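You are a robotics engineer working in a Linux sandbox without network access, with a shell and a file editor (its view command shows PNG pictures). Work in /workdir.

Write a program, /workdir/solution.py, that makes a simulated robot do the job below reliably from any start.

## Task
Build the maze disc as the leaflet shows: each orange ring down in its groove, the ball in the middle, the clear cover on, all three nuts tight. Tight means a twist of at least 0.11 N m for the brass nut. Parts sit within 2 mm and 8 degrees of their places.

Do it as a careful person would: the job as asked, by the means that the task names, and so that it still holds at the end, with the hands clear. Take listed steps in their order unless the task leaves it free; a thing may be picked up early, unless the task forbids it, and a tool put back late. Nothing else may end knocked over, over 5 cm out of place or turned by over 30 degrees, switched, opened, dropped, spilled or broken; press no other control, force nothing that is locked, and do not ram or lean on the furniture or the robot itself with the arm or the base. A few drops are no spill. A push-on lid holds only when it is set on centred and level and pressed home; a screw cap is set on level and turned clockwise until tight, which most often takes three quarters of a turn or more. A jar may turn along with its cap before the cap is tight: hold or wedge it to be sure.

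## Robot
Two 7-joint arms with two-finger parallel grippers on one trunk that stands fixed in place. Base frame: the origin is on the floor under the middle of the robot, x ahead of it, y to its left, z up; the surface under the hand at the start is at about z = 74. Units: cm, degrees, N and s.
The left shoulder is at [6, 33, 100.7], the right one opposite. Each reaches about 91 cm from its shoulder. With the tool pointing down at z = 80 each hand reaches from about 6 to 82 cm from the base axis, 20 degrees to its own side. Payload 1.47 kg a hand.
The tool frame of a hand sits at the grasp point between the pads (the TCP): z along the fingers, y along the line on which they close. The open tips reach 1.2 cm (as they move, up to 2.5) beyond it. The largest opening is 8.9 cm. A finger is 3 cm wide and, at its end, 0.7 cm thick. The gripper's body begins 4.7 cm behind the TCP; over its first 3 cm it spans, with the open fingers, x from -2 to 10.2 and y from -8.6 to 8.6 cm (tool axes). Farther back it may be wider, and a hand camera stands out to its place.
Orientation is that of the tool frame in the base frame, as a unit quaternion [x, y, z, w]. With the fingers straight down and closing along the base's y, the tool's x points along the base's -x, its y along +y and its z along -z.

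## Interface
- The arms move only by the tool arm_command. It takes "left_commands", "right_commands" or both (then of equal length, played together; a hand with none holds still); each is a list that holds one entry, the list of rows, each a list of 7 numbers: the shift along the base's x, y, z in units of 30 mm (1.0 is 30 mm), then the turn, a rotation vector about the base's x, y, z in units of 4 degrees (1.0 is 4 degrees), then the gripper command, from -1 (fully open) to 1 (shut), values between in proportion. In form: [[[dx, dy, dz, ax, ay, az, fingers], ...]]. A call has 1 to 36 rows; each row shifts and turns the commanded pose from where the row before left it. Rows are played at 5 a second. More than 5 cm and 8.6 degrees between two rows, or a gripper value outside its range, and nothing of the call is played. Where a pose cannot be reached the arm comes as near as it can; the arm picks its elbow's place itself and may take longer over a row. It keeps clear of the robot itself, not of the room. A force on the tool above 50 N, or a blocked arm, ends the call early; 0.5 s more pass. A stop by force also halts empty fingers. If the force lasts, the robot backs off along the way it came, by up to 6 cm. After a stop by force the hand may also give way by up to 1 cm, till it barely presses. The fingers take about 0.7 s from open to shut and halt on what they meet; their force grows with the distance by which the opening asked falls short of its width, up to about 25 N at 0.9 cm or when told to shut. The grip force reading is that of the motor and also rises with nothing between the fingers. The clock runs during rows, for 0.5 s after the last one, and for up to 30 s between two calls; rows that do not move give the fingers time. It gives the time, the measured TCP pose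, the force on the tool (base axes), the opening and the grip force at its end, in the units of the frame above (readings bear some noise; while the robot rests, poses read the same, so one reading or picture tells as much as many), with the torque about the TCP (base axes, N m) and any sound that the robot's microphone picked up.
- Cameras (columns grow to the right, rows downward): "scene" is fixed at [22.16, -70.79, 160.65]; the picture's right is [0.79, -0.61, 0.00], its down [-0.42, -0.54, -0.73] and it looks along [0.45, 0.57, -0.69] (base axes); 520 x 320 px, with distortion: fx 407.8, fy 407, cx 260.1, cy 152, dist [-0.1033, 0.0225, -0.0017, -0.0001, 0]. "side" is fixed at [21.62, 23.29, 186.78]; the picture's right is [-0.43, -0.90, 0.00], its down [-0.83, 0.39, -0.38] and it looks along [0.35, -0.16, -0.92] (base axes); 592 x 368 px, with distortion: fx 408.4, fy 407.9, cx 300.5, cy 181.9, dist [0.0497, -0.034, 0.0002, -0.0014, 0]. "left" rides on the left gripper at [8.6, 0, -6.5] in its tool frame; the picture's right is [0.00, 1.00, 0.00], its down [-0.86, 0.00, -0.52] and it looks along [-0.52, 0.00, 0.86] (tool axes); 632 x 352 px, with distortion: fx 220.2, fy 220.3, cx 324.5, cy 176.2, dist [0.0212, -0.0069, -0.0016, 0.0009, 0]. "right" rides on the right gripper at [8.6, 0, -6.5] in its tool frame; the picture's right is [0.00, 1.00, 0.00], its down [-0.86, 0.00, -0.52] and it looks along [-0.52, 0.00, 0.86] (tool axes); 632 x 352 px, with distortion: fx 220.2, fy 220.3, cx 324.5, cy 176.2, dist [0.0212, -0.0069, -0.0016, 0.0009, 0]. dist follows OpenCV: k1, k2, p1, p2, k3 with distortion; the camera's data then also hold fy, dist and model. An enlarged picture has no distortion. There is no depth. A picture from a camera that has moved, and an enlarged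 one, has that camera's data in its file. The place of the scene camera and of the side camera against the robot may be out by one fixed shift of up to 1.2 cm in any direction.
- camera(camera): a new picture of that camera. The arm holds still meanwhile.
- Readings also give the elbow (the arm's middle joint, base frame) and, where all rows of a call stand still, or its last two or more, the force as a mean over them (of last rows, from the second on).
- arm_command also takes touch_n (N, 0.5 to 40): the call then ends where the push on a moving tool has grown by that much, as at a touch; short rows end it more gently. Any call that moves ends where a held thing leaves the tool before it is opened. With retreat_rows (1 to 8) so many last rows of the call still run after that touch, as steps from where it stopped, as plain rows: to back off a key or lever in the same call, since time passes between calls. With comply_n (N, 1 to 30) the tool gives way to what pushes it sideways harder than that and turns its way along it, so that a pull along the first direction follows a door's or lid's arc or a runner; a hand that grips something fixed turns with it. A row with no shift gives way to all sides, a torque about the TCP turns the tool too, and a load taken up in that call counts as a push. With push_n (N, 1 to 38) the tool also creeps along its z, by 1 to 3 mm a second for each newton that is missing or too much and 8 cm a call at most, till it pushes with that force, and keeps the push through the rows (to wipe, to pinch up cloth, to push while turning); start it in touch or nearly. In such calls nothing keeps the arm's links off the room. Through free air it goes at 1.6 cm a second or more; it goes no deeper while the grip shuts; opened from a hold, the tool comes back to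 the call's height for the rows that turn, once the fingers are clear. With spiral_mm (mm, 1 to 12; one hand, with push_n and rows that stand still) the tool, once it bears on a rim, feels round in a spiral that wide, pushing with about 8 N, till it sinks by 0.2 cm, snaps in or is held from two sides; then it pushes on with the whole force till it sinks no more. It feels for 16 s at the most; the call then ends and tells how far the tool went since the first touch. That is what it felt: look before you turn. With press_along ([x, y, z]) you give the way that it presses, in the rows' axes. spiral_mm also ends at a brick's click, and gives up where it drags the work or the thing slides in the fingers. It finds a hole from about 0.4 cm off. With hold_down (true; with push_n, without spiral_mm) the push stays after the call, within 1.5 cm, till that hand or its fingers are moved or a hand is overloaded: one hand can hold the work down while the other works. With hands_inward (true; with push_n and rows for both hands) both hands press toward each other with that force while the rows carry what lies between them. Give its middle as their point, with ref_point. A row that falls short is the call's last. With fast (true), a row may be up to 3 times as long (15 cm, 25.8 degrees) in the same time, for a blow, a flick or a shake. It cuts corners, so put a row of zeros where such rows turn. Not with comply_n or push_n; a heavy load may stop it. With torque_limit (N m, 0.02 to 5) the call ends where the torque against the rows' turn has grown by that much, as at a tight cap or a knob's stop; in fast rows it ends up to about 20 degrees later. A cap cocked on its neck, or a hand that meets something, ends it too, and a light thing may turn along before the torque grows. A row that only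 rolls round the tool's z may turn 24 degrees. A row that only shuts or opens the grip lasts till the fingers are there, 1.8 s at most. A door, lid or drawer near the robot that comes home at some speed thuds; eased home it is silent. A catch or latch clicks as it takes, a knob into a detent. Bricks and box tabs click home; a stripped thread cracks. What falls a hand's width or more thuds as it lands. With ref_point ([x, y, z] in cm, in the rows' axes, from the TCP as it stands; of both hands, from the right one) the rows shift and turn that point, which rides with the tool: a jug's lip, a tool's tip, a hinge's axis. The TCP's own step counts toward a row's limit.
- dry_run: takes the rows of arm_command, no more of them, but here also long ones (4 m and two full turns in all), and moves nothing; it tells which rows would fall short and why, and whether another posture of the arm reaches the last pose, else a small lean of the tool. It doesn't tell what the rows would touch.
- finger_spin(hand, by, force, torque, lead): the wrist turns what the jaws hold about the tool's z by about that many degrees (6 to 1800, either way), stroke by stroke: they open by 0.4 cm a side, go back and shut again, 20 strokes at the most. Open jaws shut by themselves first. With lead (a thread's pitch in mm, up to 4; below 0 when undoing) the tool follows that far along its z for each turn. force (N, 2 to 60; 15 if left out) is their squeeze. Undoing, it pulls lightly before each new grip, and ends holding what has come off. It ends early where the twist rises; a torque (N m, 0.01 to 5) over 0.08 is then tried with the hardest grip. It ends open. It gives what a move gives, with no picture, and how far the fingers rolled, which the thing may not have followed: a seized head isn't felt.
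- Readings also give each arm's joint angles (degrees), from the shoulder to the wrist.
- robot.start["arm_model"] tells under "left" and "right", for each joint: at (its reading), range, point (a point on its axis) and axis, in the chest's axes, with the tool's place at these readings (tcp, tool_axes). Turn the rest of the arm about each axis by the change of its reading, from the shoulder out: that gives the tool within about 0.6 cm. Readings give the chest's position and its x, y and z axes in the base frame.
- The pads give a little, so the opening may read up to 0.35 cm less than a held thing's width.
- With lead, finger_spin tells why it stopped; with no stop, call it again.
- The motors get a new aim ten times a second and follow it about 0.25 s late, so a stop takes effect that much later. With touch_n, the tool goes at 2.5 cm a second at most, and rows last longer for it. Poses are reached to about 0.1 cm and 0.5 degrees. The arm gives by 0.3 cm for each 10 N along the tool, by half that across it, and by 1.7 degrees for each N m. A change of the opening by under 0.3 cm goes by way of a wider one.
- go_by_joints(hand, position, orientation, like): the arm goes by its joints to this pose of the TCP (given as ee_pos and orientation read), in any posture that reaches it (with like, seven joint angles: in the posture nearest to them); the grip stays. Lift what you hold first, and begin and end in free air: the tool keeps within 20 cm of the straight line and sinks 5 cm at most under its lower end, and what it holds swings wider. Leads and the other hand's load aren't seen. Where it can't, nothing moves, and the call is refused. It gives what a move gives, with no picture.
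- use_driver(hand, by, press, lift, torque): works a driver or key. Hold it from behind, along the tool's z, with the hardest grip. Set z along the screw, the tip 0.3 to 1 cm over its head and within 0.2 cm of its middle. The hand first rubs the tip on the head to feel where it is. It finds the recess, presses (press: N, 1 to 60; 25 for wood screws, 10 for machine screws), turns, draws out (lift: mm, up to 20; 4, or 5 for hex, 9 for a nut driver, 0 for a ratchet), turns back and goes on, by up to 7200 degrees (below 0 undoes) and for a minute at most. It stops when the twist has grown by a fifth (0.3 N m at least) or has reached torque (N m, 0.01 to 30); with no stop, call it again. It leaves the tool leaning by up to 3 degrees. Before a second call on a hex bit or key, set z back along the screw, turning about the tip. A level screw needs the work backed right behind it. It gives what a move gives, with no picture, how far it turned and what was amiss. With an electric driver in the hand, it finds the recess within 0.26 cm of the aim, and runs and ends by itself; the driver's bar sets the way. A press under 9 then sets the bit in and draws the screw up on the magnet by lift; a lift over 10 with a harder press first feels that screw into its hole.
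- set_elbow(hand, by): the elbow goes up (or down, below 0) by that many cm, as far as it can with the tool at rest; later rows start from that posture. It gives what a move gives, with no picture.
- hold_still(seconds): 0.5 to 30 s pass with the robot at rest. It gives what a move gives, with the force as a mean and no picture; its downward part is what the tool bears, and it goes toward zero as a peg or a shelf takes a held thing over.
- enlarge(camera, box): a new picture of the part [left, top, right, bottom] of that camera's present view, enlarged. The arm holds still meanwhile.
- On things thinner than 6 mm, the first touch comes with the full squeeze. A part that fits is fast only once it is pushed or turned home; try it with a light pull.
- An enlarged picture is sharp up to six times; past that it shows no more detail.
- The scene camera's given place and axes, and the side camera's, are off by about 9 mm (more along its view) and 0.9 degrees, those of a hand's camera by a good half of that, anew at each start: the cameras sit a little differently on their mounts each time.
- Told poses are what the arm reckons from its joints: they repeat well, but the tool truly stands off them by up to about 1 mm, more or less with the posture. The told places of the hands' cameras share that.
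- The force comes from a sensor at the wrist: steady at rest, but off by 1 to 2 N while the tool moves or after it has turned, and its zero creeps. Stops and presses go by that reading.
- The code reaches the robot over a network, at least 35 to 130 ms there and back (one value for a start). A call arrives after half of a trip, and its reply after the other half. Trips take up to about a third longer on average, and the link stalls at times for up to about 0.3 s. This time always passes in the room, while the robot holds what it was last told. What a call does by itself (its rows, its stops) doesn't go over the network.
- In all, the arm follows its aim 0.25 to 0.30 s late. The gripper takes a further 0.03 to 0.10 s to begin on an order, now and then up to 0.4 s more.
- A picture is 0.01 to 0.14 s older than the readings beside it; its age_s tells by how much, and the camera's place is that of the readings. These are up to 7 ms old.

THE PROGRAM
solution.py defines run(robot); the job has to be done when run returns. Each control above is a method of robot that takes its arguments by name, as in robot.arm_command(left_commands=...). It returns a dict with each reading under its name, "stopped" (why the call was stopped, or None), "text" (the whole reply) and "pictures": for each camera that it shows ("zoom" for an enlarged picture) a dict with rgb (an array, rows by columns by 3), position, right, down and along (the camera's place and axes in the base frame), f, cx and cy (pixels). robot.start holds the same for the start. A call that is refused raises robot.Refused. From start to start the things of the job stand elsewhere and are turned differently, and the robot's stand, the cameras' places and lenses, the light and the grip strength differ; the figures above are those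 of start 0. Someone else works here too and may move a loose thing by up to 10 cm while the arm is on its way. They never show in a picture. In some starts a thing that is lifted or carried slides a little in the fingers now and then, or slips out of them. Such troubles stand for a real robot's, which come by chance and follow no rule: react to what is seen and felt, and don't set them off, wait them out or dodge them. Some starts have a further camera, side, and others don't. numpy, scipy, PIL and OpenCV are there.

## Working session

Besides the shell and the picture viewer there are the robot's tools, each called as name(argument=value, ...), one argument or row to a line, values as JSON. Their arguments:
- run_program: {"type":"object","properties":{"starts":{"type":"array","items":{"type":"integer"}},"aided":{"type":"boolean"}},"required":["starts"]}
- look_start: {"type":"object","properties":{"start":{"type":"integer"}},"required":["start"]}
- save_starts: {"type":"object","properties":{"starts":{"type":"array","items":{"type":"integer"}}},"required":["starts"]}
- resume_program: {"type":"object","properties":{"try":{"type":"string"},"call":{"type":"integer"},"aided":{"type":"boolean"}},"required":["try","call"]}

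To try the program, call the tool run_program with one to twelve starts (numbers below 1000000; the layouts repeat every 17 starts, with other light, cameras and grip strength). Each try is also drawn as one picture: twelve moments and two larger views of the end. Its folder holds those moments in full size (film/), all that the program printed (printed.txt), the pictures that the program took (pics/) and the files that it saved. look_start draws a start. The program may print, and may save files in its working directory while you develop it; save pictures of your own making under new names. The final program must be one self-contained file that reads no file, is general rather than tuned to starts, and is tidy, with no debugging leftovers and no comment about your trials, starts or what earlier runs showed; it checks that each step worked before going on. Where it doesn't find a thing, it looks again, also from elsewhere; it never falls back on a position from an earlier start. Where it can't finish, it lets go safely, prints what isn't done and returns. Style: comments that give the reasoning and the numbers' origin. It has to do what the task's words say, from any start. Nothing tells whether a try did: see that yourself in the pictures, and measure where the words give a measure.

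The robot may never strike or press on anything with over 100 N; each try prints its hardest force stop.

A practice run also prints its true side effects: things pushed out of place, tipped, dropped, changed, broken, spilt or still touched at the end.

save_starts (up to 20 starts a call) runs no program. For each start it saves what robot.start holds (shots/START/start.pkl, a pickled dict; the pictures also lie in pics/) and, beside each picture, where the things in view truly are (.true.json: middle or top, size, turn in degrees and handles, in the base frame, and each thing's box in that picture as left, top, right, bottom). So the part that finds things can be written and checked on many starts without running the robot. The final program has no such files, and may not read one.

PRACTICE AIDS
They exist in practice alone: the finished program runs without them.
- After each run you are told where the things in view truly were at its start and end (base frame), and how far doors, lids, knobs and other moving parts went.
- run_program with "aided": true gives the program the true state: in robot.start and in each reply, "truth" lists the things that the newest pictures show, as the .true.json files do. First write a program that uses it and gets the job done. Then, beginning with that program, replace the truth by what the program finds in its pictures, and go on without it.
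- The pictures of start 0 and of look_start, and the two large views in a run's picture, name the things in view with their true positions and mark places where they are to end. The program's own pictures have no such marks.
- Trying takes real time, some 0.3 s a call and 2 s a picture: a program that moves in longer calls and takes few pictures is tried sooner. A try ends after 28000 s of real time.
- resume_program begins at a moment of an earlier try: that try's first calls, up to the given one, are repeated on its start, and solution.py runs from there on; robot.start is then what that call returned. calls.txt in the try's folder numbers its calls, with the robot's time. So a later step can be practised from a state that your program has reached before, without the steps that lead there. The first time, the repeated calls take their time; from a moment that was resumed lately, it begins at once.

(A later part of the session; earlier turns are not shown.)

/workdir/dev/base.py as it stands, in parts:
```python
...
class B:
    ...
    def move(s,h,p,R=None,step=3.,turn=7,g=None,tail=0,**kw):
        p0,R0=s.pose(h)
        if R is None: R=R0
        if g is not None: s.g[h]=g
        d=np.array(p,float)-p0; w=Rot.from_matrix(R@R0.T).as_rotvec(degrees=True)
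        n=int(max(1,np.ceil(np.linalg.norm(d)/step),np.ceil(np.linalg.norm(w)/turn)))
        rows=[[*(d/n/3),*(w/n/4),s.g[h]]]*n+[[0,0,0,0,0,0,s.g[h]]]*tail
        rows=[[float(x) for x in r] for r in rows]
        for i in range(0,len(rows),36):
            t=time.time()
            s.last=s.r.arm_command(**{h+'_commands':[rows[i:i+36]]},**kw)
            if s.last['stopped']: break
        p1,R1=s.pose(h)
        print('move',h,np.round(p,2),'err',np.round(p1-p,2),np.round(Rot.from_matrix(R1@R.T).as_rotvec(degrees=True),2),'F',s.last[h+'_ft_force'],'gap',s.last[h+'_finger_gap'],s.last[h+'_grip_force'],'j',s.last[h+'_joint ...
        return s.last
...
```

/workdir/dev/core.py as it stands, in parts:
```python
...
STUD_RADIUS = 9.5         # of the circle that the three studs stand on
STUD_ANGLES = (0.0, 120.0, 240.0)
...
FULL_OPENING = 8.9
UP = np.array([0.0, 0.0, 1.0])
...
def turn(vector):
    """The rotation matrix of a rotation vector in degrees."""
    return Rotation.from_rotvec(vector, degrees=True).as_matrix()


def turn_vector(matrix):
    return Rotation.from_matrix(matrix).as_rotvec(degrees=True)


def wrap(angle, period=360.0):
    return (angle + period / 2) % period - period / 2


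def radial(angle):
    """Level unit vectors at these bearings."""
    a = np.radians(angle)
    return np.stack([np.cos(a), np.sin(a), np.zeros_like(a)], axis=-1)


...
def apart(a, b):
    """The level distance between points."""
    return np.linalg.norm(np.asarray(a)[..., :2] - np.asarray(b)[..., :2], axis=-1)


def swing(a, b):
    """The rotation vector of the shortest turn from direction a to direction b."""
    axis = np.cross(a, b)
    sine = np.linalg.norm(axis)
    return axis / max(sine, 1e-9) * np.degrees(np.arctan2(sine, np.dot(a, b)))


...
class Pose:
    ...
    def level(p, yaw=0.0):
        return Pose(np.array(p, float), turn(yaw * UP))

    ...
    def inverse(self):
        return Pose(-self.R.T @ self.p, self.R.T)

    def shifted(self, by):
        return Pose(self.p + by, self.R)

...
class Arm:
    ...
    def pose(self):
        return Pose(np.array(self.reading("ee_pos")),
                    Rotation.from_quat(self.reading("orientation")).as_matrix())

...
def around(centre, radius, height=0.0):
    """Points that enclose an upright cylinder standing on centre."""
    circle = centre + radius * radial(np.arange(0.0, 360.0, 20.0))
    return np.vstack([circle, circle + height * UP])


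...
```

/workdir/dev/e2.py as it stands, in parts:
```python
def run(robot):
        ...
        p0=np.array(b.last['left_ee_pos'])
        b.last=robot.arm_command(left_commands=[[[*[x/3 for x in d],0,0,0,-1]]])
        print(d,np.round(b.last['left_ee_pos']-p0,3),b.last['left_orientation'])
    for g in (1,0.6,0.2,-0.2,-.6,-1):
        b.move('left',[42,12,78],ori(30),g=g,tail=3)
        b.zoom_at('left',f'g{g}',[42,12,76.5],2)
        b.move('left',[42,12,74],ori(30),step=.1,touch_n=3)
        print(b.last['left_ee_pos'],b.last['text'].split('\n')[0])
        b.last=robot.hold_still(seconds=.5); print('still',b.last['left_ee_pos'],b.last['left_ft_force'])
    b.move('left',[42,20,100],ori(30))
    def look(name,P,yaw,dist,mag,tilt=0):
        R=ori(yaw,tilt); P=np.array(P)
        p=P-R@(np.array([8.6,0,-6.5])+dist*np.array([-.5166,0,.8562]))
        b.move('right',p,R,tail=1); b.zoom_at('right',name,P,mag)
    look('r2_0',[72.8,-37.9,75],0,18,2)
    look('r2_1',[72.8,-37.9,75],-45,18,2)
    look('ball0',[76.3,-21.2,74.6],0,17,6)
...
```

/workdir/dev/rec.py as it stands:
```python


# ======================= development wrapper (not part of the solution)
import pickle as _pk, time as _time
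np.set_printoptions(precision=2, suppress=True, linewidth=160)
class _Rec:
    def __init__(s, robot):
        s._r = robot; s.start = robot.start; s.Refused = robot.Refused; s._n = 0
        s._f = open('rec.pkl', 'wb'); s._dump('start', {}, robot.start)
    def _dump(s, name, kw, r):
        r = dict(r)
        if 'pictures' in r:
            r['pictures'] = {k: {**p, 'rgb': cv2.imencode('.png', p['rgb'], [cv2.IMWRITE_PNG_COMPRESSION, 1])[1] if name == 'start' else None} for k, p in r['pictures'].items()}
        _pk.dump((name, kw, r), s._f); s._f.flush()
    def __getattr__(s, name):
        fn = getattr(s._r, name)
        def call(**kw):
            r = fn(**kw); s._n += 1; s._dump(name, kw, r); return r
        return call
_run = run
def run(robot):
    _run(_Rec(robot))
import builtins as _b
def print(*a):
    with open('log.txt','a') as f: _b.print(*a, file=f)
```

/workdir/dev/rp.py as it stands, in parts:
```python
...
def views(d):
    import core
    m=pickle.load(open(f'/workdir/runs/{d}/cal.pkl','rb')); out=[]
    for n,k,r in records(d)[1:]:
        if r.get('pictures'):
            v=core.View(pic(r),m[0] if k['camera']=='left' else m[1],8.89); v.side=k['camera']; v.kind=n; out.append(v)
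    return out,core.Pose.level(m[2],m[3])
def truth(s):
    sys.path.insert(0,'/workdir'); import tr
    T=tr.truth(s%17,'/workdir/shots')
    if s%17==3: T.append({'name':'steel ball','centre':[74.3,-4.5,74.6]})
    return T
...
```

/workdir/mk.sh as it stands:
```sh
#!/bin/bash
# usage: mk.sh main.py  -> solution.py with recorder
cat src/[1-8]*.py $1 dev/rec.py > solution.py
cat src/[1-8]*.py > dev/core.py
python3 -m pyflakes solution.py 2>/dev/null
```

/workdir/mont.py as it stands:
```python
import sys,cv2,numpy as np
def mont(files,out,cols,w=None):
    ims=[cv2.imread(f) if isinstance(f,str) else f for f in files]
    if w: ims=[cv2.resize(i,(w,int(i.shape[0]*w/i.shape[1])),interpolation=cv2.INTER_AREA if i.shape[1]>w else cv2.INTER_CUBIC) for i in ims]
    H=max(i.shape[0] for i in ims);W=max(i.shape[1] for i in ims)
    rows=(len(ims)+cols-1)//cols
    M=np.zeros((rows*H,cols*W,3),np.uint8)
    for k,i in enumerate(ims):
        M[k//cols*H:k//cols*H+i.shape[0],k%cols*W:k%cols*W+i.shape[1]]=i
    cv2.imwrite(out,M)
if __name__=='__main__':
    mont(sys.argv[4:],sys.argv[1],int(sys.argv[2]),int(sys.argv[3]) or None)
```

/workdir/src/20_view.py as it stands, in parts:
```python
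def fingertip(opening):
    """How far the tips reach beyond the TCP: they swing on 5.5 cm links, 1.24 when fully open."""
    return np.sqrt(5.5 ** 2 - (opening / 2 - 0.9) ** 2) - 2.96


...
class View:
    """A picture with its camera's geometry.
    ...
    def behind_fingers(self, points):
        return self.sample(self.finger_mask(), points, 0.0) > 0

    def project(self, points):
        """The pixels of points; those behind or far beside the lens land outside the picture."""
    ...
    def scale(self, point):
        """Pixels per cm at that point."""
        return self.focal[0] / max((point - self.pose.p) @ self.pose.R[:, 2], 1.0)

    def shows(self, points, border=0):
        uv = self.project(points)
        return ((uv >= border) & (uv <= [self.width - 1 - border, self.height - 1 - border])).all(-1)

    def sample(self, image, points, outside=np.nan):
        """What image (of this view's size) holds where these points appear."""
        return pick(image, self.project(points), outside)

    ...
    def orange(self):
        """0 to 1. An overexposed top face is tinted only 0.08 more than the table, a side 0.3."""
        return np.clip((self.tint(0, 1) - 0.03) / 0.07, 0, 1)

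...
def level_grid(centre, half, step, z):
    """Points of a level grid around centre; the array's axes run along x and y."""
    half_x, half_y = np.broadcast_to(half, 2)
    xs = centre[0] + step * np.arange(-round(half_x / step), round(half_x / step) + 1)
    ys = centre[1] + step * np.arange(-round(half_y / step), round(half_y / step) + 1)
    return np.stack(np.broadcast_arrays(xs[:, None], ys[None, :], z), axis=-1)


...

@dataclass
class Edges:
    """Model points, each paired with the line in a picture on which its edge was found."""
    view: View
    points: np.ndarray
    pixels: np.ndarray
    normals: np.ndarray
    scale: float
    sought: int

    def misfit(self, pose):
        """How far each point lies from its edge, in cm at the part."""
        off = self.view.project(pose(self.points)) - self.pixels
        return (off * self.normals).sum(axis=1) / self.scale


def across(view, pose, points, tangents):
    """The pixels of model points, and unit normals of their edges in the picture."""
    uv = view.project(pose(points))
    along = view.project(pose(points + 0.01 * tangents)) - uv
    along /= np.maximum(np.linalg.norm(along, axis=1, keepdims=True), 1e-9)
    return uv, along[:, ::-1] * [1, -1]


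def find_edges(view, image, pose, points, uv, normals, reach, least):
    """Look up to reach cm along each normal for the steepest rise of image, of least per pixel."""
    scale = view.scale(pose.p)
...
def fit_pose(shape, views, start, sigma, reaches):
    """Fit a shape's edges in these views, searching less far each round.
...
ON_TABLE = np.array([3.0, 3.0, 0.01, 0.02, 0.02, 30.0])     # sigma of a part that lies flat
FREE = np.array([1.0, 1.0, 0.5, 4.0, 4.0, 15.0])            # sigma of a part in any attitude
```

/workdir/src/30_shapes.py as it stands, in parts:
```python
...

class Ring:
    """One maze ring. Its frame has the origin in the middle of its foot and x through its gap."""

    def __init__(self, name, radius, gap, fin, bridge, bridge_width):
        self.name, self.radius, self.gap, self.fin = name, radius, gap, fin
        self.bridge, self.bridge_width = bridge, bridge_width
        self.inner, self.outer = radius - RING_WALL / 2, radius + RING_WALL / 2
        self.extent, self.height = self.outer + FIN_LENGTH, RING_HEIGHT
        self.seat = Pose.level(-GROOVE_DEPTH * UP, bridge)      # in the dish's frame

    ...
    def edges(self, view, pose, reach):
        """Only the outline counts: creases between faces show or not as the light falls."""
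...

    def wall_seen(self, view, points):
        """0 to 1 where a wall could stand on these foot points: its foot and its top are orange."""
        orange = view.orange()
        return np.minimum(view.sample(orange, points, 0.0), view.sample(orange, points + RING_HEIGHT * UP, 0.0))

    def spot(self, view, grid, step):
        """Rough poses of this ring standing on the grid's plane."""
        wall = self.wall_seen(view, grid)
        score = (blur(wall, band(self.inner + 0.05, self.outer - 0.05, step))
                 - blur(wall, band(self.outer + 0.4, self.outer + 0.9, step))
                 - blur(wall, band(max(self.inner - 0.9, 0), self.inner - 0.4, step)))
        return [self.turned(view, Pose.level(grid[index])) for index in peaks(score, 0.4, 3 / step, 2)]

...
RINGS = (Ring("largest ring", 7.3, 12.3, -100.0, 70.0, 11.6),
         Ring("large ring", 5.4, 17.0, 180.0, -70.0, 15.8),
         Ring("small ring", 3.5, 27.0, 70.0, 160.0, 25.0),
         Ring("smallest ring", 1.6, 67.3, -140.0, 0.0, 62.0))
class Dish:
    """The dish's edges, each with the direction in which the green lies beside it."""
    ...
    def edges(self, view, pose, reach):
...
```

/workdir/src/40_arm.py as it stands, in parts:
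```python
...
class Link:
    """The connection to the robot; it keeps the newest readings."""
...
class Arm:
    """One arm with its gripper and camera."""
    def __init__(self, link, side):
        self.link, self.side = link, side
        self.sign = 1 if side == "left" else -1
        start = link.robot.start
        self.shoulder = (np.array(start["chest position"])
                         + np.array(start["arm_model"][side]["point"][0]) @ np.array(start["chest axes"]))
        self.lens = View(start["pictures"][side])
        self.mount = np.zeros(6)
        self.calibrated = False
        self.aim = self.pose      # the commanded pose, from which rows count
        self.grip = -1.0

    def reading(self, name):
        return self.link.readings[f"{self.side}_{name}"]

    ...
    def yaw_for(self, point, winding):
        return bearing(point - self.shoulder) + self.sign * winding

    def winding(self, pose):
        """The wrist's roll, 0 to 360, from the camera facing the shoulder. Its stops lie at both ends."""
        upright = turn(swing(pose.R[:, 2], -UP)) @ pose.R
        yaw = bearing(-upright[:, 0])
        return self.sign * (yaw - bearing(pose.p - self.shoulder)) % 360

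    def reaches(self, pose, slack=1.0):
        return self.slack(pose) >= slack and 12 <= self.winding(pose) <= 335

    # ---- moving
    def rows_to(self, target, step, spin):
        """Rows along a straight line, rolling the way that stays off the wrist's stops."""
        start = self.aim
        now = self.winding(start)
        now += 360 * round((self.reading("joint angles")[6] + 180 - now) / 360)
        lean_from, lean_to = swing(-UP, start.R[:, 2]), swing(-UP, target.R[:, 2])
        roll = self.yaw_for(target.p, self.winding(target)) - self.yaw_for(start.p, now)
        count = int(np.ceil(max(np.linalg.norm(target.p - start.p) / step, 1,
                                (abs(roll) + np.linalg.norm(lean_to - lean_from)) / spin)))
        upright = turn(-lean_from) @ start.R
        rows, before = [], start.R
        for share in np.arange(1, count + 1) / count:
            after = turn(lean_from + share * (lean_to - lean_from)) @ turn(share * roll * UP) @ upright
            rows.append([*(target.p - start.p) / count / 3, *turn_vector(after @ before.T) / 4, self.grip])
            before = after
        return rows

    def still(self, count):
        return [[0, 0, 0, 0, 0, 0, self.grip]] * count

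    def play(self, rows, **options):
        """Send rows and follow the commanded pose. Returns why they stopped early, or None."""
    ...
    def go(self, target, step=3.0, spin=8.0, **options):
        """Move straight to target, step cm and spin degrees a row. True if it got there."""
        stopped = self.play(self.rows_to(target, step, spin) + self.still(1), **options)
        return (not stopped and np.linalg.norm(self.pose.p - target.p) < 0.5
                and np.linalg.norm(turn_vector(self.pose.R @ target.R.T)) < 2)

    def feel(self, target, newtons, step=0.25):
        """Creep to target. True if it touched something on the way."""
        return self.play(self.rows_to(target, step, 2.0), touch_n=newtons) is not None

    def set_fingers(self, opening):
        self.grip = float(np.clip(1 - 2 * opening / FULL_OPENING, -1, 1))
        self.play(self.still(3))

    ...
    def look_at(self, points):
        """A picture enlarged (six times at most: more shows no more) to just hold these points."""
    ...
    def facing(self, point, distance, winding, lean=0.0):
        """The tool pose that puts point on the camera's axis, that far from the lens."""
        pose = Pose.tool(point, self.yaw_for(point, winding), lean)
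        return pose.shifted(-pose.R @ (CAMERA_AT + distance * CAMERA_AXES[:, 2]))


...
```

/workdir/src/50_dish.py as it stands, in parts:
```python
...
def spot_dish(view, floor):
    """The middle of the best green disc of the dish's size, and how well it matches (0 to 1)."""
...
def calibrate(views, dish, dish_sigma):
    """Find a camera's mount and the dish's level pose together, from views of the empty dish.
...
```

```bash
cd /workdir/dev; cat > t3.py <<'E'
from rp import *; from core import *
ims=[]
rows=[[],[],[],[]]
for d in sorted(glob.glob('/workdir/runs/00[56]*')):
    d=os.path.basename(d); V,dish=views(d); T=truth(int(d.split('start')[1]))
    V=[v for v in V if v.pose.p[2]>110]
    for row,name,kind in((0,'steel ball','camera'),(1,'steel ball','enlarge'),(2,'brass nut','enlarge'),(3,'clear cover','enlarge')):
        c=np.array([t for t in T if t['name']==name][0]['centre']); c[2]+=.4*(row==3)
        C=[v for v in V if v.kind==kind and v.shows(c[None],10)[0] and not v.behind_fingers(c[None])[0]]
        if not C: rows[row].append(np.zeros((101,101,3),np.uint8)); continue
        v=min(C,key=lambda v:apart(v.pose.p,c)); g=level_grid(c,2.5,.05,c[2])
        rows[row].append(v.sample(v.rgb,g,0.)[...,::-1].astype(np.uint8))
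cv2.imwrite('/tmp/m.png',np.vstack([np.hstack(r) for r in rows]))
# fin of large ring
ring=RINGS[1]
for d in ('005_start0','006_start11','006_start15','006_start3'):
    V,dish=views(d); c=np.array([t for t in truth(int(d.split('start')[1])) if t['name']=='large maze ring'][0]['centre']); c[2]=74
    v=max([v for v in V if v.kind=='enlarge' and v.shows(around(c,7,2)).all()],key=lambda v:v.scale(c)/apart(v.pose.p,c))
    p=ring.spot(v,level_grid(c,9,.1,74.),.1)[0]; q,sh=fit_pose(ring,[v],p,ON_TABLE,(.4,.15,.1))
    a=np.arange(-30,330,.1); w=ring.wall_seen(v,q(5.4*radial(a)))>.5; f=np.minimum(*[v.sample(v.orange(),q(6.3*radial(a)+z*UP),0.) for z in(.4,1.75)])>.5
    g=a[~w&(abs(a)<20)]; print(d,sh,g.min(),g.max(),a[f].min(),a[f].max(),(a[f].min()+a[f].max()-g.min()-g.max())/2)
E
python3 t3.py
```

```text
005_start0 0.8067484662576687 -19.999999999999858 19.90000000000071 182.90000000000302 187.4000000000031 185.20000000000263
006_start11 0.9342560553633218 -8.399999999999693 7.800000000000537 178.60000000000298 187.1000000000031 183.15000000000262
006_start15 0.8561643835616438 -12.599999999999753 3.9000000000004817 177.90000000000296 187.1000000000031 186.85000000000264Traceback (most recent call last):
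  File "/workdir/dev/t3.py", line 18, in <module>
    v=max([v for v in V if v.kind=='enlarge' and v.shows(around(c,7,2)).all()],key=lambda v:v.scale(c)/apart(v.pose.p,c))
ValueError: max() iterable argument is empty
```

View /tmp/m.png

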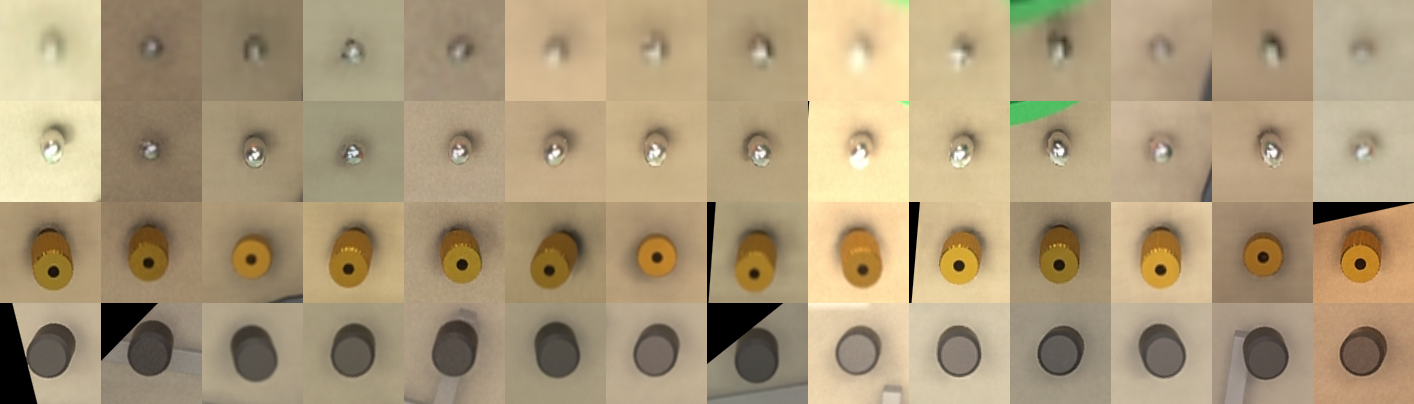

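```bash
cd /workdir; python3 - <<'E'
s=open('src/30_shapes.py').read()
s=s.replace('Ring("large ring", 5.4, 17.0, 180.0,','Ring("large ring", 5.4, 17.0, -175.0,')
s=s.replace('''class Ring:
''','''@dataclass
class Grip:
    """A way to hold a part."""
    hand: Pose            # the tool in the part's frame
    lean: float
    opening: float        # of the fingers on the way down
    width: float          # of what they close on
    cost: float = 0.0


def grip_at(point, depth, yaw, lean, opening, width, cost=0.0):
    """A grip whose pads hold point (in the part's frame) depth cm behind their tips.

    A leaning finger's lower corner leads by up to 1.5 cm, half its width, times the lean's
    sine; the point is then taken nearer to that corner, which stays 0.15 cm over the foot.
    """
    sine, cosine = abs(np.sin(np.radians(lean))), np.cos(np.radians(lean))
    aside = min(0.8, 3 * sine)
    depth = min(depth, (point[2] - 0.15 - (1.5 - aside) * sine) / cosine)
    hand = Pose.tool(point, yaw, lean)
    held = np.array([np.sign(lean) * aside, 0.0, fingertip(width) - depth])
    return Grip(hand.shifted(-hand.R @ held), lean, opening, width, cost + abs(lean) / 10)


class Ring:
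''')
s=s.replace('''    def wall_seen(self''','''    def grips(self, pose, lean):
        """By the wall, one finger inside, or across the ring if that fits between the fingers."""
        grips = []
        for angle in np.arange(0.0, 360.0, 15.0):
            if self.outer < FULL_OPENING / 2 - 0.5:
                # Both pads need wall under them, and neither may sweep the fin.
                off_gap = abs(wrap(angle, 180)) - self.gap / 2
                off_fin = abs(wrap(angle - self.fin, 180)) - np.degrees(np.arctan2(1.7, self.outer))
                if min(off_gap, off_fin) > 14:
                    grips.append(grip_at(1.3 * UP, 0.55, angle + 90, lean, min(2 * self.outer + 1.2, FULL_OPENING),
                                         2 * self.outer, 10 / min(off_gap, off_fin)))
            if self.inner > 5 or (self.inner > 3 and lean):
                spare = min(abs(wrap(angle)) - self.gap / 2, abs(wrap(angle - self.fin))) - np.degrees(2.2 / self.radius)
                # The flat inner pad bridges the curve: its corners, 1.5 cm out, touch first.
                width = self.outer - np.sqrt(self.inner ** 2 - 1.4 ** 2)
                if spare > 0:
                    grips += [grip_at((self.outer - width / 2) * radial(angle) + 1.3 * UP, 0.55, angle + side,
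                                      lean, 2.0, width, 3 / (spare + 3)) for side in (90, -90)]
        return grips

    def wall_seen(self''')
open('src/30_shapes.py','w').write(s)

s=open('src/40_arm.py').read()
a=s.index('    def rows_to'); b=s.index('    def still')
s=s[:a]+'''    def path(self, start, target, step=3.0, spin=8.0):
        """Poses along a straight line, rolling the way that stays off the wrist's stops."""
        now = self.winding(start)
        if start is self.aim:
            now += 360 * round((self.reading("joint angles")[6] + 180 - now) / 360)
        lean_from, lean_to = swing(-UP, start.R[:, 2]), swing(-UP, target.R[:, 2])
        roll = self.yaw_for(target.p, self.winding(target)) - self.yaw_for(start.p, now)
        count = int(np.ceil(max(np.linalg.norm(target.p - start.p) / step, 1,
                                (abs(roll) + np.linalg.norm(lean_to - lean_from)) / spin)))
        upright = turn(-lean_from) @ start.R
        return [Pose(start.p + share * (target.p - start.p),
                     turn(lean_from + share * (lean_to - lean_from)) @ turn(share * roll * UP) @ upright)
                for share in np.arange(1, count + 1) / count]

    def rows_through(self, poses):
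        """Rows count in units of 3 cm and 4 degrees."""
        return [[*(after.p - before.p) / 3, *turn_vector(after.R @ before.R.T) / 4, self.grip]
                for before, after in zip([self.aim] + poses, poses)]

    def rows_to(self, target, step, spin):
        return self.rows_through(self.path(self.aim, target, step, spin))

'''+s[b:]
open('src/40_arm.py','w').write(s)
E
cat > dev/e4.py <<'E'
def sav(name,view,sets=(),k=2):
    im=cv2.resize(view.rgb[...,::-1].astype(np.uint8),None,fx=k,fy=k,interpolation=cv2.INTER_CUBIC)
    for e,pose in sets:
        for u,m in zip(e.view.project(pose(e.points)),abs(e.misfit(pose))):
            cv2.circle(im,(int((u[0]+.5)*k),int((u[1]+.5)*k)),1,(255,0,0) if m<.04 else (255,0,255),-1)
    cv2.imwrite(name+'.png',im)
def run(robot):
    link=Link(robot); arms={s:Arm(link,s) for s in('left','right')}
    L,R=arms['left'],arms['right']
    D=max([spot_dish(View(p),75.5) for p in robot.start['pictures'].values()],key=lambda t:t[1])[0]
    p=np.array([30,-48,100.]); R.go(Pose.tool(p,R.yaw_for(p,30)))
    V=[]
    for w,lean,d in((25,0,21),(110,0,21),(200,0,21),(290,0,21),(180,-20,21),(25,15,22)):
        L.go(L.facing(D,d,w,lean)); V.append(L.look_at(around(D,10.8,1.5)))
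    L.mount,dish,sh=calibrate(V,Pose.level(D),np.array([3,3,.02,30])); print(L.mount,dish.p,dish.yaw,sh)
    placed=[]
    for ring in (RINGS[0],RINGS[2],RINGS[3]):
        name=ring.name.replace(' ring',' maze ring')
        t=[t for t in robot.start['truth'] if t['name']==name][0]
        pose=Pose.level([*t['centre'][:2],74],t['yaw']+90+ring.bridge)
        seat=dish@ring.seat
        G=[g for g in ring.grips(pose,0) if L.reaches((pose@g.hand).shifted(5*UP)) and L.reaches((seat@g.hand).shifted(5*UP))
           and apart((seat@g.hand).p,dish(STUD_RADIUS*radial(np.array(STUD_ANGLES)))).min()>4.5]
        g=min(G,key=lambda g:g.cost+abs(L.winding(pose@g.hand)-120)/200+abs(L.winding(seat@g.hand)-120)/200)
        print(ring.name,len(G),'grip',g.hand.p,L.winding(pose@g.hand),L.winding(seat@g.hand))
        L.grip=1-2*g.opening/8.9
        L.go((pose@g.hand).shifted(6*UP))
        v=L.look_at(around(pose.p,ring.extent+1,2)); r=ring.spot(v,level_grid(pose.p,ring.extent+3,.1,74.),.1)[0]
        pose,sh=fit_pose(ring,[v],r,ON_TABLE,(.4,.15,.1)); print(' table',pose.p,pose.yaw,sh); sav(f'{ring.radius}_a',v,[(ring.edges(v,pose,.1),pose)])
        L.go((pose@g.hand).shifted(2*UP)); print(' feel',L.feel(pose@g.hand,5,.5))
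        L.set_fingers(0); print(' gap',L.opening,g.width,L.reading('grip_force'),L.reading('ft_force'))
        L.go(L.aim.shifted(6*UP),step=1.5)
        held=g.hand.inverse()
        def measure(tag):
            nonlocal held
            guess=L.pose@held
            v=L.look_at(np.vstack([around(guess.p,ring.extent+.5,2),around(dish.p,max(ring.outer+.5,6))]))
            rp,sh=fit_pose(ring,[v],v.tool@held,FREE,(.5,.25,.12,.08))
            held=v.tool.inverse()@rp
            sp=Dish(placed+[(ring,rp)]); dp,sh2=fit_pose(sp,[v],dish,np.array([.1,.1,.1,.1,.1,.3]),(.15,.1))
            err=(dp@ring.seat).inverse()@rp
            print('  ',tag,'err mm',err.p*10,'rot',turn_vector(err.R),'share %.2f %.2f'%(sh,sh2),'dish',(dp.p-dish.p)*10,'%.2f'%(dp.yaw-dish.yaw),'held',(g.hand@held).p*10,turn_vector((g.hand@held).R),'F',L.reading('ft_force'))
            sav(f'{ring.radius}_{tag}',v,[(ring.edges(v,rp,.1),rp),(sp.edges(v,dp,.1),dp)])
            return dp@ring.seat,v.tool
        L.go((seat@held.inverse()).shifted(5.5*UP),step=2.5,spin=7); L.go((seat@held.inverse()).shifted(2.4*UP),step=1.5)
        s,tool=measure('b')
        L.go(s.shifted(.6*UP)@held.inverse(),step=1)
        for i in range(2):
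            s,tool=measure(f'c{i}')
            want=s.shifted(.6*UP)@held.inverse()
            L.go(Pose(L.aim.p+want.p-tool.p,want.R@tool.R.T@L.aim.R))
        s,tool=measure('d')
        z0=L.pose.p[2]
        print(' touch',L.feel(L.aim.shifted(-.9*UP),4,.1),z0-L.pose.p[2]); s,tool=measure('e')
        L.play(L.still(5),push_n=10,spiral_mm=2); print(' spiral',[l for l in link.readings['text'].split('\n') if ':' not in l or 'stop' in l or 'spiral' in l or 'sound' in l],link.readings['stopped'],z0-L.pose.p[2])
        s,tool=measure('f')
        L.set_fingers(g.width+.6); L.aim=L.pose; L.go(L.aim.shifted(6*UP),step=1)
        v=L.look_at(around(dish.p,ring.extent+.5,2)); rp,sh=fit_pose(ring,[v],seat,FREE,(.5,.25,.12,.08))
        sp=Dish(placed+[(ring,rp)]); dp,sh2=fit_pose(sp,[v],dish,np.array([.1,.1,.1,.1,.1,.3]),(.15,.1)); err=(dp@ring.seat).inverse()@rp
        print('   end err mm',err.p*10,turn_vector(err.R),sh,sh2); sav(f'{ring.radius}_g',v,[(ring.edges(v,rp,.1),rp)])
        placed.append((ring,rp))
E
./mk.sh dev/e4.py
```

```text
(no output)
```

run_program(
  starts=[0],
  aided=true,
)

```text
start 0: the program ran to its end; ended at 160 s after 79 calls; force stops 0; side effects: mz ring1 is still touched; picture: runs/007_start0/film.png
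truly, at the start (base frame, cm): smallest maze ring middle [38.8, -2.4, 74.9], turned 154.0 degrees; small maze ring middle [73.7, 38.8, 74.9], turned -110.0 degrees; large maze ring middle [72.8, -37.9, 74.9], turned -28.0 degrees; largest maze ring middle [52.2, -23.5, 74.9], turned -21.0 degrees; steel ball middle [76.3, -21.2, 74.6], turned 94.0 degrees; clear cover middle [50.4, 28.2, 76.1], turned -4.0 degrees; brass nut middle [76.6, 27.7, 74.7], turned 146.0 degrees; brass nut middle [66.0, 14.9, 74.7], turned 161.0 degrees; brass nut middle [73.5, 9.0, 74.7], turned 151.0 degrees; cover rest middle [55.0, 27.0, 74.6], turned -91.0 degrees; maze dish middle [60.5, 2.0, 76.4], turned -90.0 degrees
truly, at the end (base frame, cm): smallest maze ring middle [60.1, 1.9, 76.0], turned -89.0 degrees; small maze ring middle [60.4, 1.8, 81.4], turned -88.0 degrees; large maze ring middle [72.8, -37.9, 74.9], turned -28.0 degrees; largest maze ring middle [60.6, 2.0, 76.0], turned -89.0 degrees; clear cover middle [50.4, 28.2, 76.1], turned -4.0 degrees; brass nut middle [76.6, 27.7, 74.7], turned 146.0 degrees; brass nut middle [66.0, 14.9, 74.7], turned 161.0 degrees; brass nut middle [73.5, 9.0, 74.7], turned 151.0 degrees; maze dish middle [60.5, 2.0, 76.4], turned -89.0 degrees; ball holder middle [73.5, -14.0, 74.6], turned -90.0 degrees; cover rest middle [55.0, 27.0, 74.6], turned -91.0 degrees; leaflet middle [89.1, 2.0, 87.3], turned -90.0 degrees
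```

```bash
cd /workdir/runs/007_start0; cut -c1-260 log.txt; python3 ../../mont.py /tmp/m.png 2 800 7.3_d.png 3.5_d.png 1.6_b.png 1.6_g.png
```

```text
[ 0.06  0.65 -0.07  0.1   0.08  0.21] [60.4   1.99 75.5 ] -0.022273547554299163 0.9961609554955211
largest ring 2 grip [ 6.26 -3.62  3.25] 247.56500982805105 153.7257435070253
 table [ 52.08 -23.64  74.07] 138.58069061204486 0.9460227272727273
 feel False
 gap 0.47 0.5393965778820586 22.9 [0.3, 0.1, 0.3]
   b err mm [-0.66 -0.04 22.7 ] rot [-0.35 -0.25 -0.39] share 0.96 0.97 dish [0.01 0.06 0.15] 0.04 held [ 0.23  0.4  -0.21] [-0.26 -0.12 -0.59] F [0.3, 0.3, -0.2]
   c0 err mm [-0.28 -1.43  6.34] rot [-0.69  0.12  0.12] share 0.80 0.96 dish [-0.09 -0.02  0.4 ] 0.04 held [ 1.4  -0.52  1.05] [-0.73 -0.18 -0.55] F [0.3, 0.0, -0.2]
   c1 err mm [-0.5   0.7   5.36] rot [ 0.71 -0.3   0.25] share 0.76 0.96 dish [-0.08  0.14  0.37] 0.03 held [0.53 0.24 0.04] [-0.23 -0.17 -0.42] F [0.7, -0.2, -0.5]
   d err mm [-0.01  0.13  6.27] rot [ 0.02  0.31 -0.35] share 0.75 0.96 dish [-0.12  0.15  0.2 ] 0.04 held [0.71 0.09 0.33] [-0.33 -0.19 -0.47] F [-0.2, 0.2, -0.3]
 touch True 0.5900000000000034
   e err mm [-1.11  0.7  -0.33] rot [ 1.14  1.47 -0.15] share 0.58 0.96 dish [-0.16  0.    0.43] 0.07 held [-0.79  1.3  -0.57] [ 0.77  1.   -0.24] F [0.1, 0.1, 0.2]
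 spiral [] None 0.6000000000000085
   f err mm [-0.72  0.31  1.01] rot [1.09 0.64 0.21] share 0.66 0.96 dish [ 0.35 -0.12  0.23] 0.18 held [0.28 0.94 1.68] [ 1.17  0.63 -0.55] F [2.0, 1.1, 7.2]
   end err mm [-0.28  0.11  1.57] [0.9  0.14 0.29] 0.6832844574780058 0.9726618705035971
small ring 6 grip [0.   0.   2.52] 75.11395585539627 129.66805584271273
 table [73.72 38.95 74.08] 140.1755145288167 0.9476190476190476
 feel False
 gap 7.34 7.4 24.9 [0.4, -0.5, -0.1]
   b err mm [-0.02  0.52 24.33] rot [-0.25  0.07 -0.21] share 0.90 0.97 dish [0.68 0.03 0.13] 0.15 held [-0.18  0.33 -0.22] [ 0.02  0.24 -0.24] F [0.2, -0.6, -0.2]
   c0 err mm [-0.12  0.32  6.5 ] rot [0.29 0.04 0.53] share 0.90 0.90 dish [0.6  0.02 0.16] 0.13 held [-0.23  0.27 -0.47] [0.09 0.43 0.01] F [0.2, -0.3, 0.0]
   c1 err mm [-0.17  0.19  6.54] rot [-0.2   0.19  0.02] share 0.90 0.91 dish [0.54 0.01 0.35] 0.14 held [-0.23  0.27 -0.48] [0.1  0.43 0.01] F [0.1, -0.4, -0.1]
   d err mm [-0.35 -0.62  5.51] rot [-0.34 -0.29  0.04] share 0.89 0.91 dish [ 0.73 -0.06  0.07] 0.13 held [-0.23  0.26 -0.49] [0.09 0.42 0.03] F [0.2, 0.0, 0.1]
 touch True 0.35999999999999943
   e err mm [-0.03 -0.34  1.94] rot [-0.51 -0.86 -0.42] share 0.86 0.89 dish [0.56 0.16 0.16] 0.14 held [ 0.05  0.21 -0.31] [-0.09 -0.12 -0.44] F [-0.2, -0.3, -0.5]
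 spiral [] None 0.7099999999999937
   f err mm [ 0.2  -0.36  1.56] rot [-1.49 -0.78  1.1 ] share 0.77 0.89 dish [-0.11  0.28  0.25] 0.47 held [-0.08 -0.07  2.9 ] [-2.45 -0.85  0.43] F [-1.3, -1.0, 10.9]
   end err mm [ 0.28 -0.42  1.22] [-1.08 -0.42  1.14] 0.7788461538461539 0.9511494252873564
smallest ring 4 grip [0.   0.   3.22] 126.19045653841826 224.6680558427127
 table [38.71 -2.9  74.02] -116.09267239918846 0.9895833333333334
 feel False
 gap 3.53 3.6 24.7 [0.3, 0.1, -0.2]
   b err mm [ 0.74  0.42 24.38] rot [ 0.09  0.29 -0.6 ] share 1.00 0.97 dish [-0.08  0.3   0.03] 0.49 held [-0.16 -0.02  0.04] [-0.05  0.24  0.04] F [-0.3, -0.1, 0.0]
   c0 err mm [0.52 0.57 6.24] rot [-0.04  0.44  0.02] share 0.89 0.99 dish [-0.19  0.31  0.29] 0.54 held [-0.27 -0.08  0.02] [-0.16  0.3   0.21] F [-0.2, 0.0, -0.1]
   c1 err mm [0.34 0.13 6.45] rot [-0.06 -0.24 -0.06] share 0.89 0.98 dish [-0.37  0.15 -0.04] 0.53 held [-0.24 -0.05  0.05] [-0.24  0.33  0.1 ] F [-0.1, 0.0, -0.2]
   d err mm [0.31 0.02 5.26] rot [ 0.12 -0.12  0.06] share 0.84 1.00 dish [-0.33  0.37  0.12] 0.52 held [-0.2  -0.01  0.12] [-0.07  0.44  0.22] F [-0.3, -0.1, -0.2]
 touch True 0.36000000000001364
   e err mm [ 0.02 -0.1   1.28] rot [ 0.13 -0.38 -0.13] share 0.75 1.00 dish [-0.02  0.28  0.08] 0.56 held [-0.31 -0.06 -0.08] [-0.07  0.14  0.05] F [-0.7, 0.1, 0.2]
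 spiral [] None 0.5800000000000125
   f err mm [ 0.39 -0.17 -0.45] rot [-0.2   0.27  0.08] share 0.49 1.00 dish [0.25 0.17 0.28] 0.58 held [-0.15 -0.07  0.37] [-0.53  0.87  0.2 ] F [-2.4, 1.2, 8.8]
   end err mm [-1.56 -0.49 -2.84] [-0.26  1.82  0.39] 0.4791666666666667 0.8793103448275862
```

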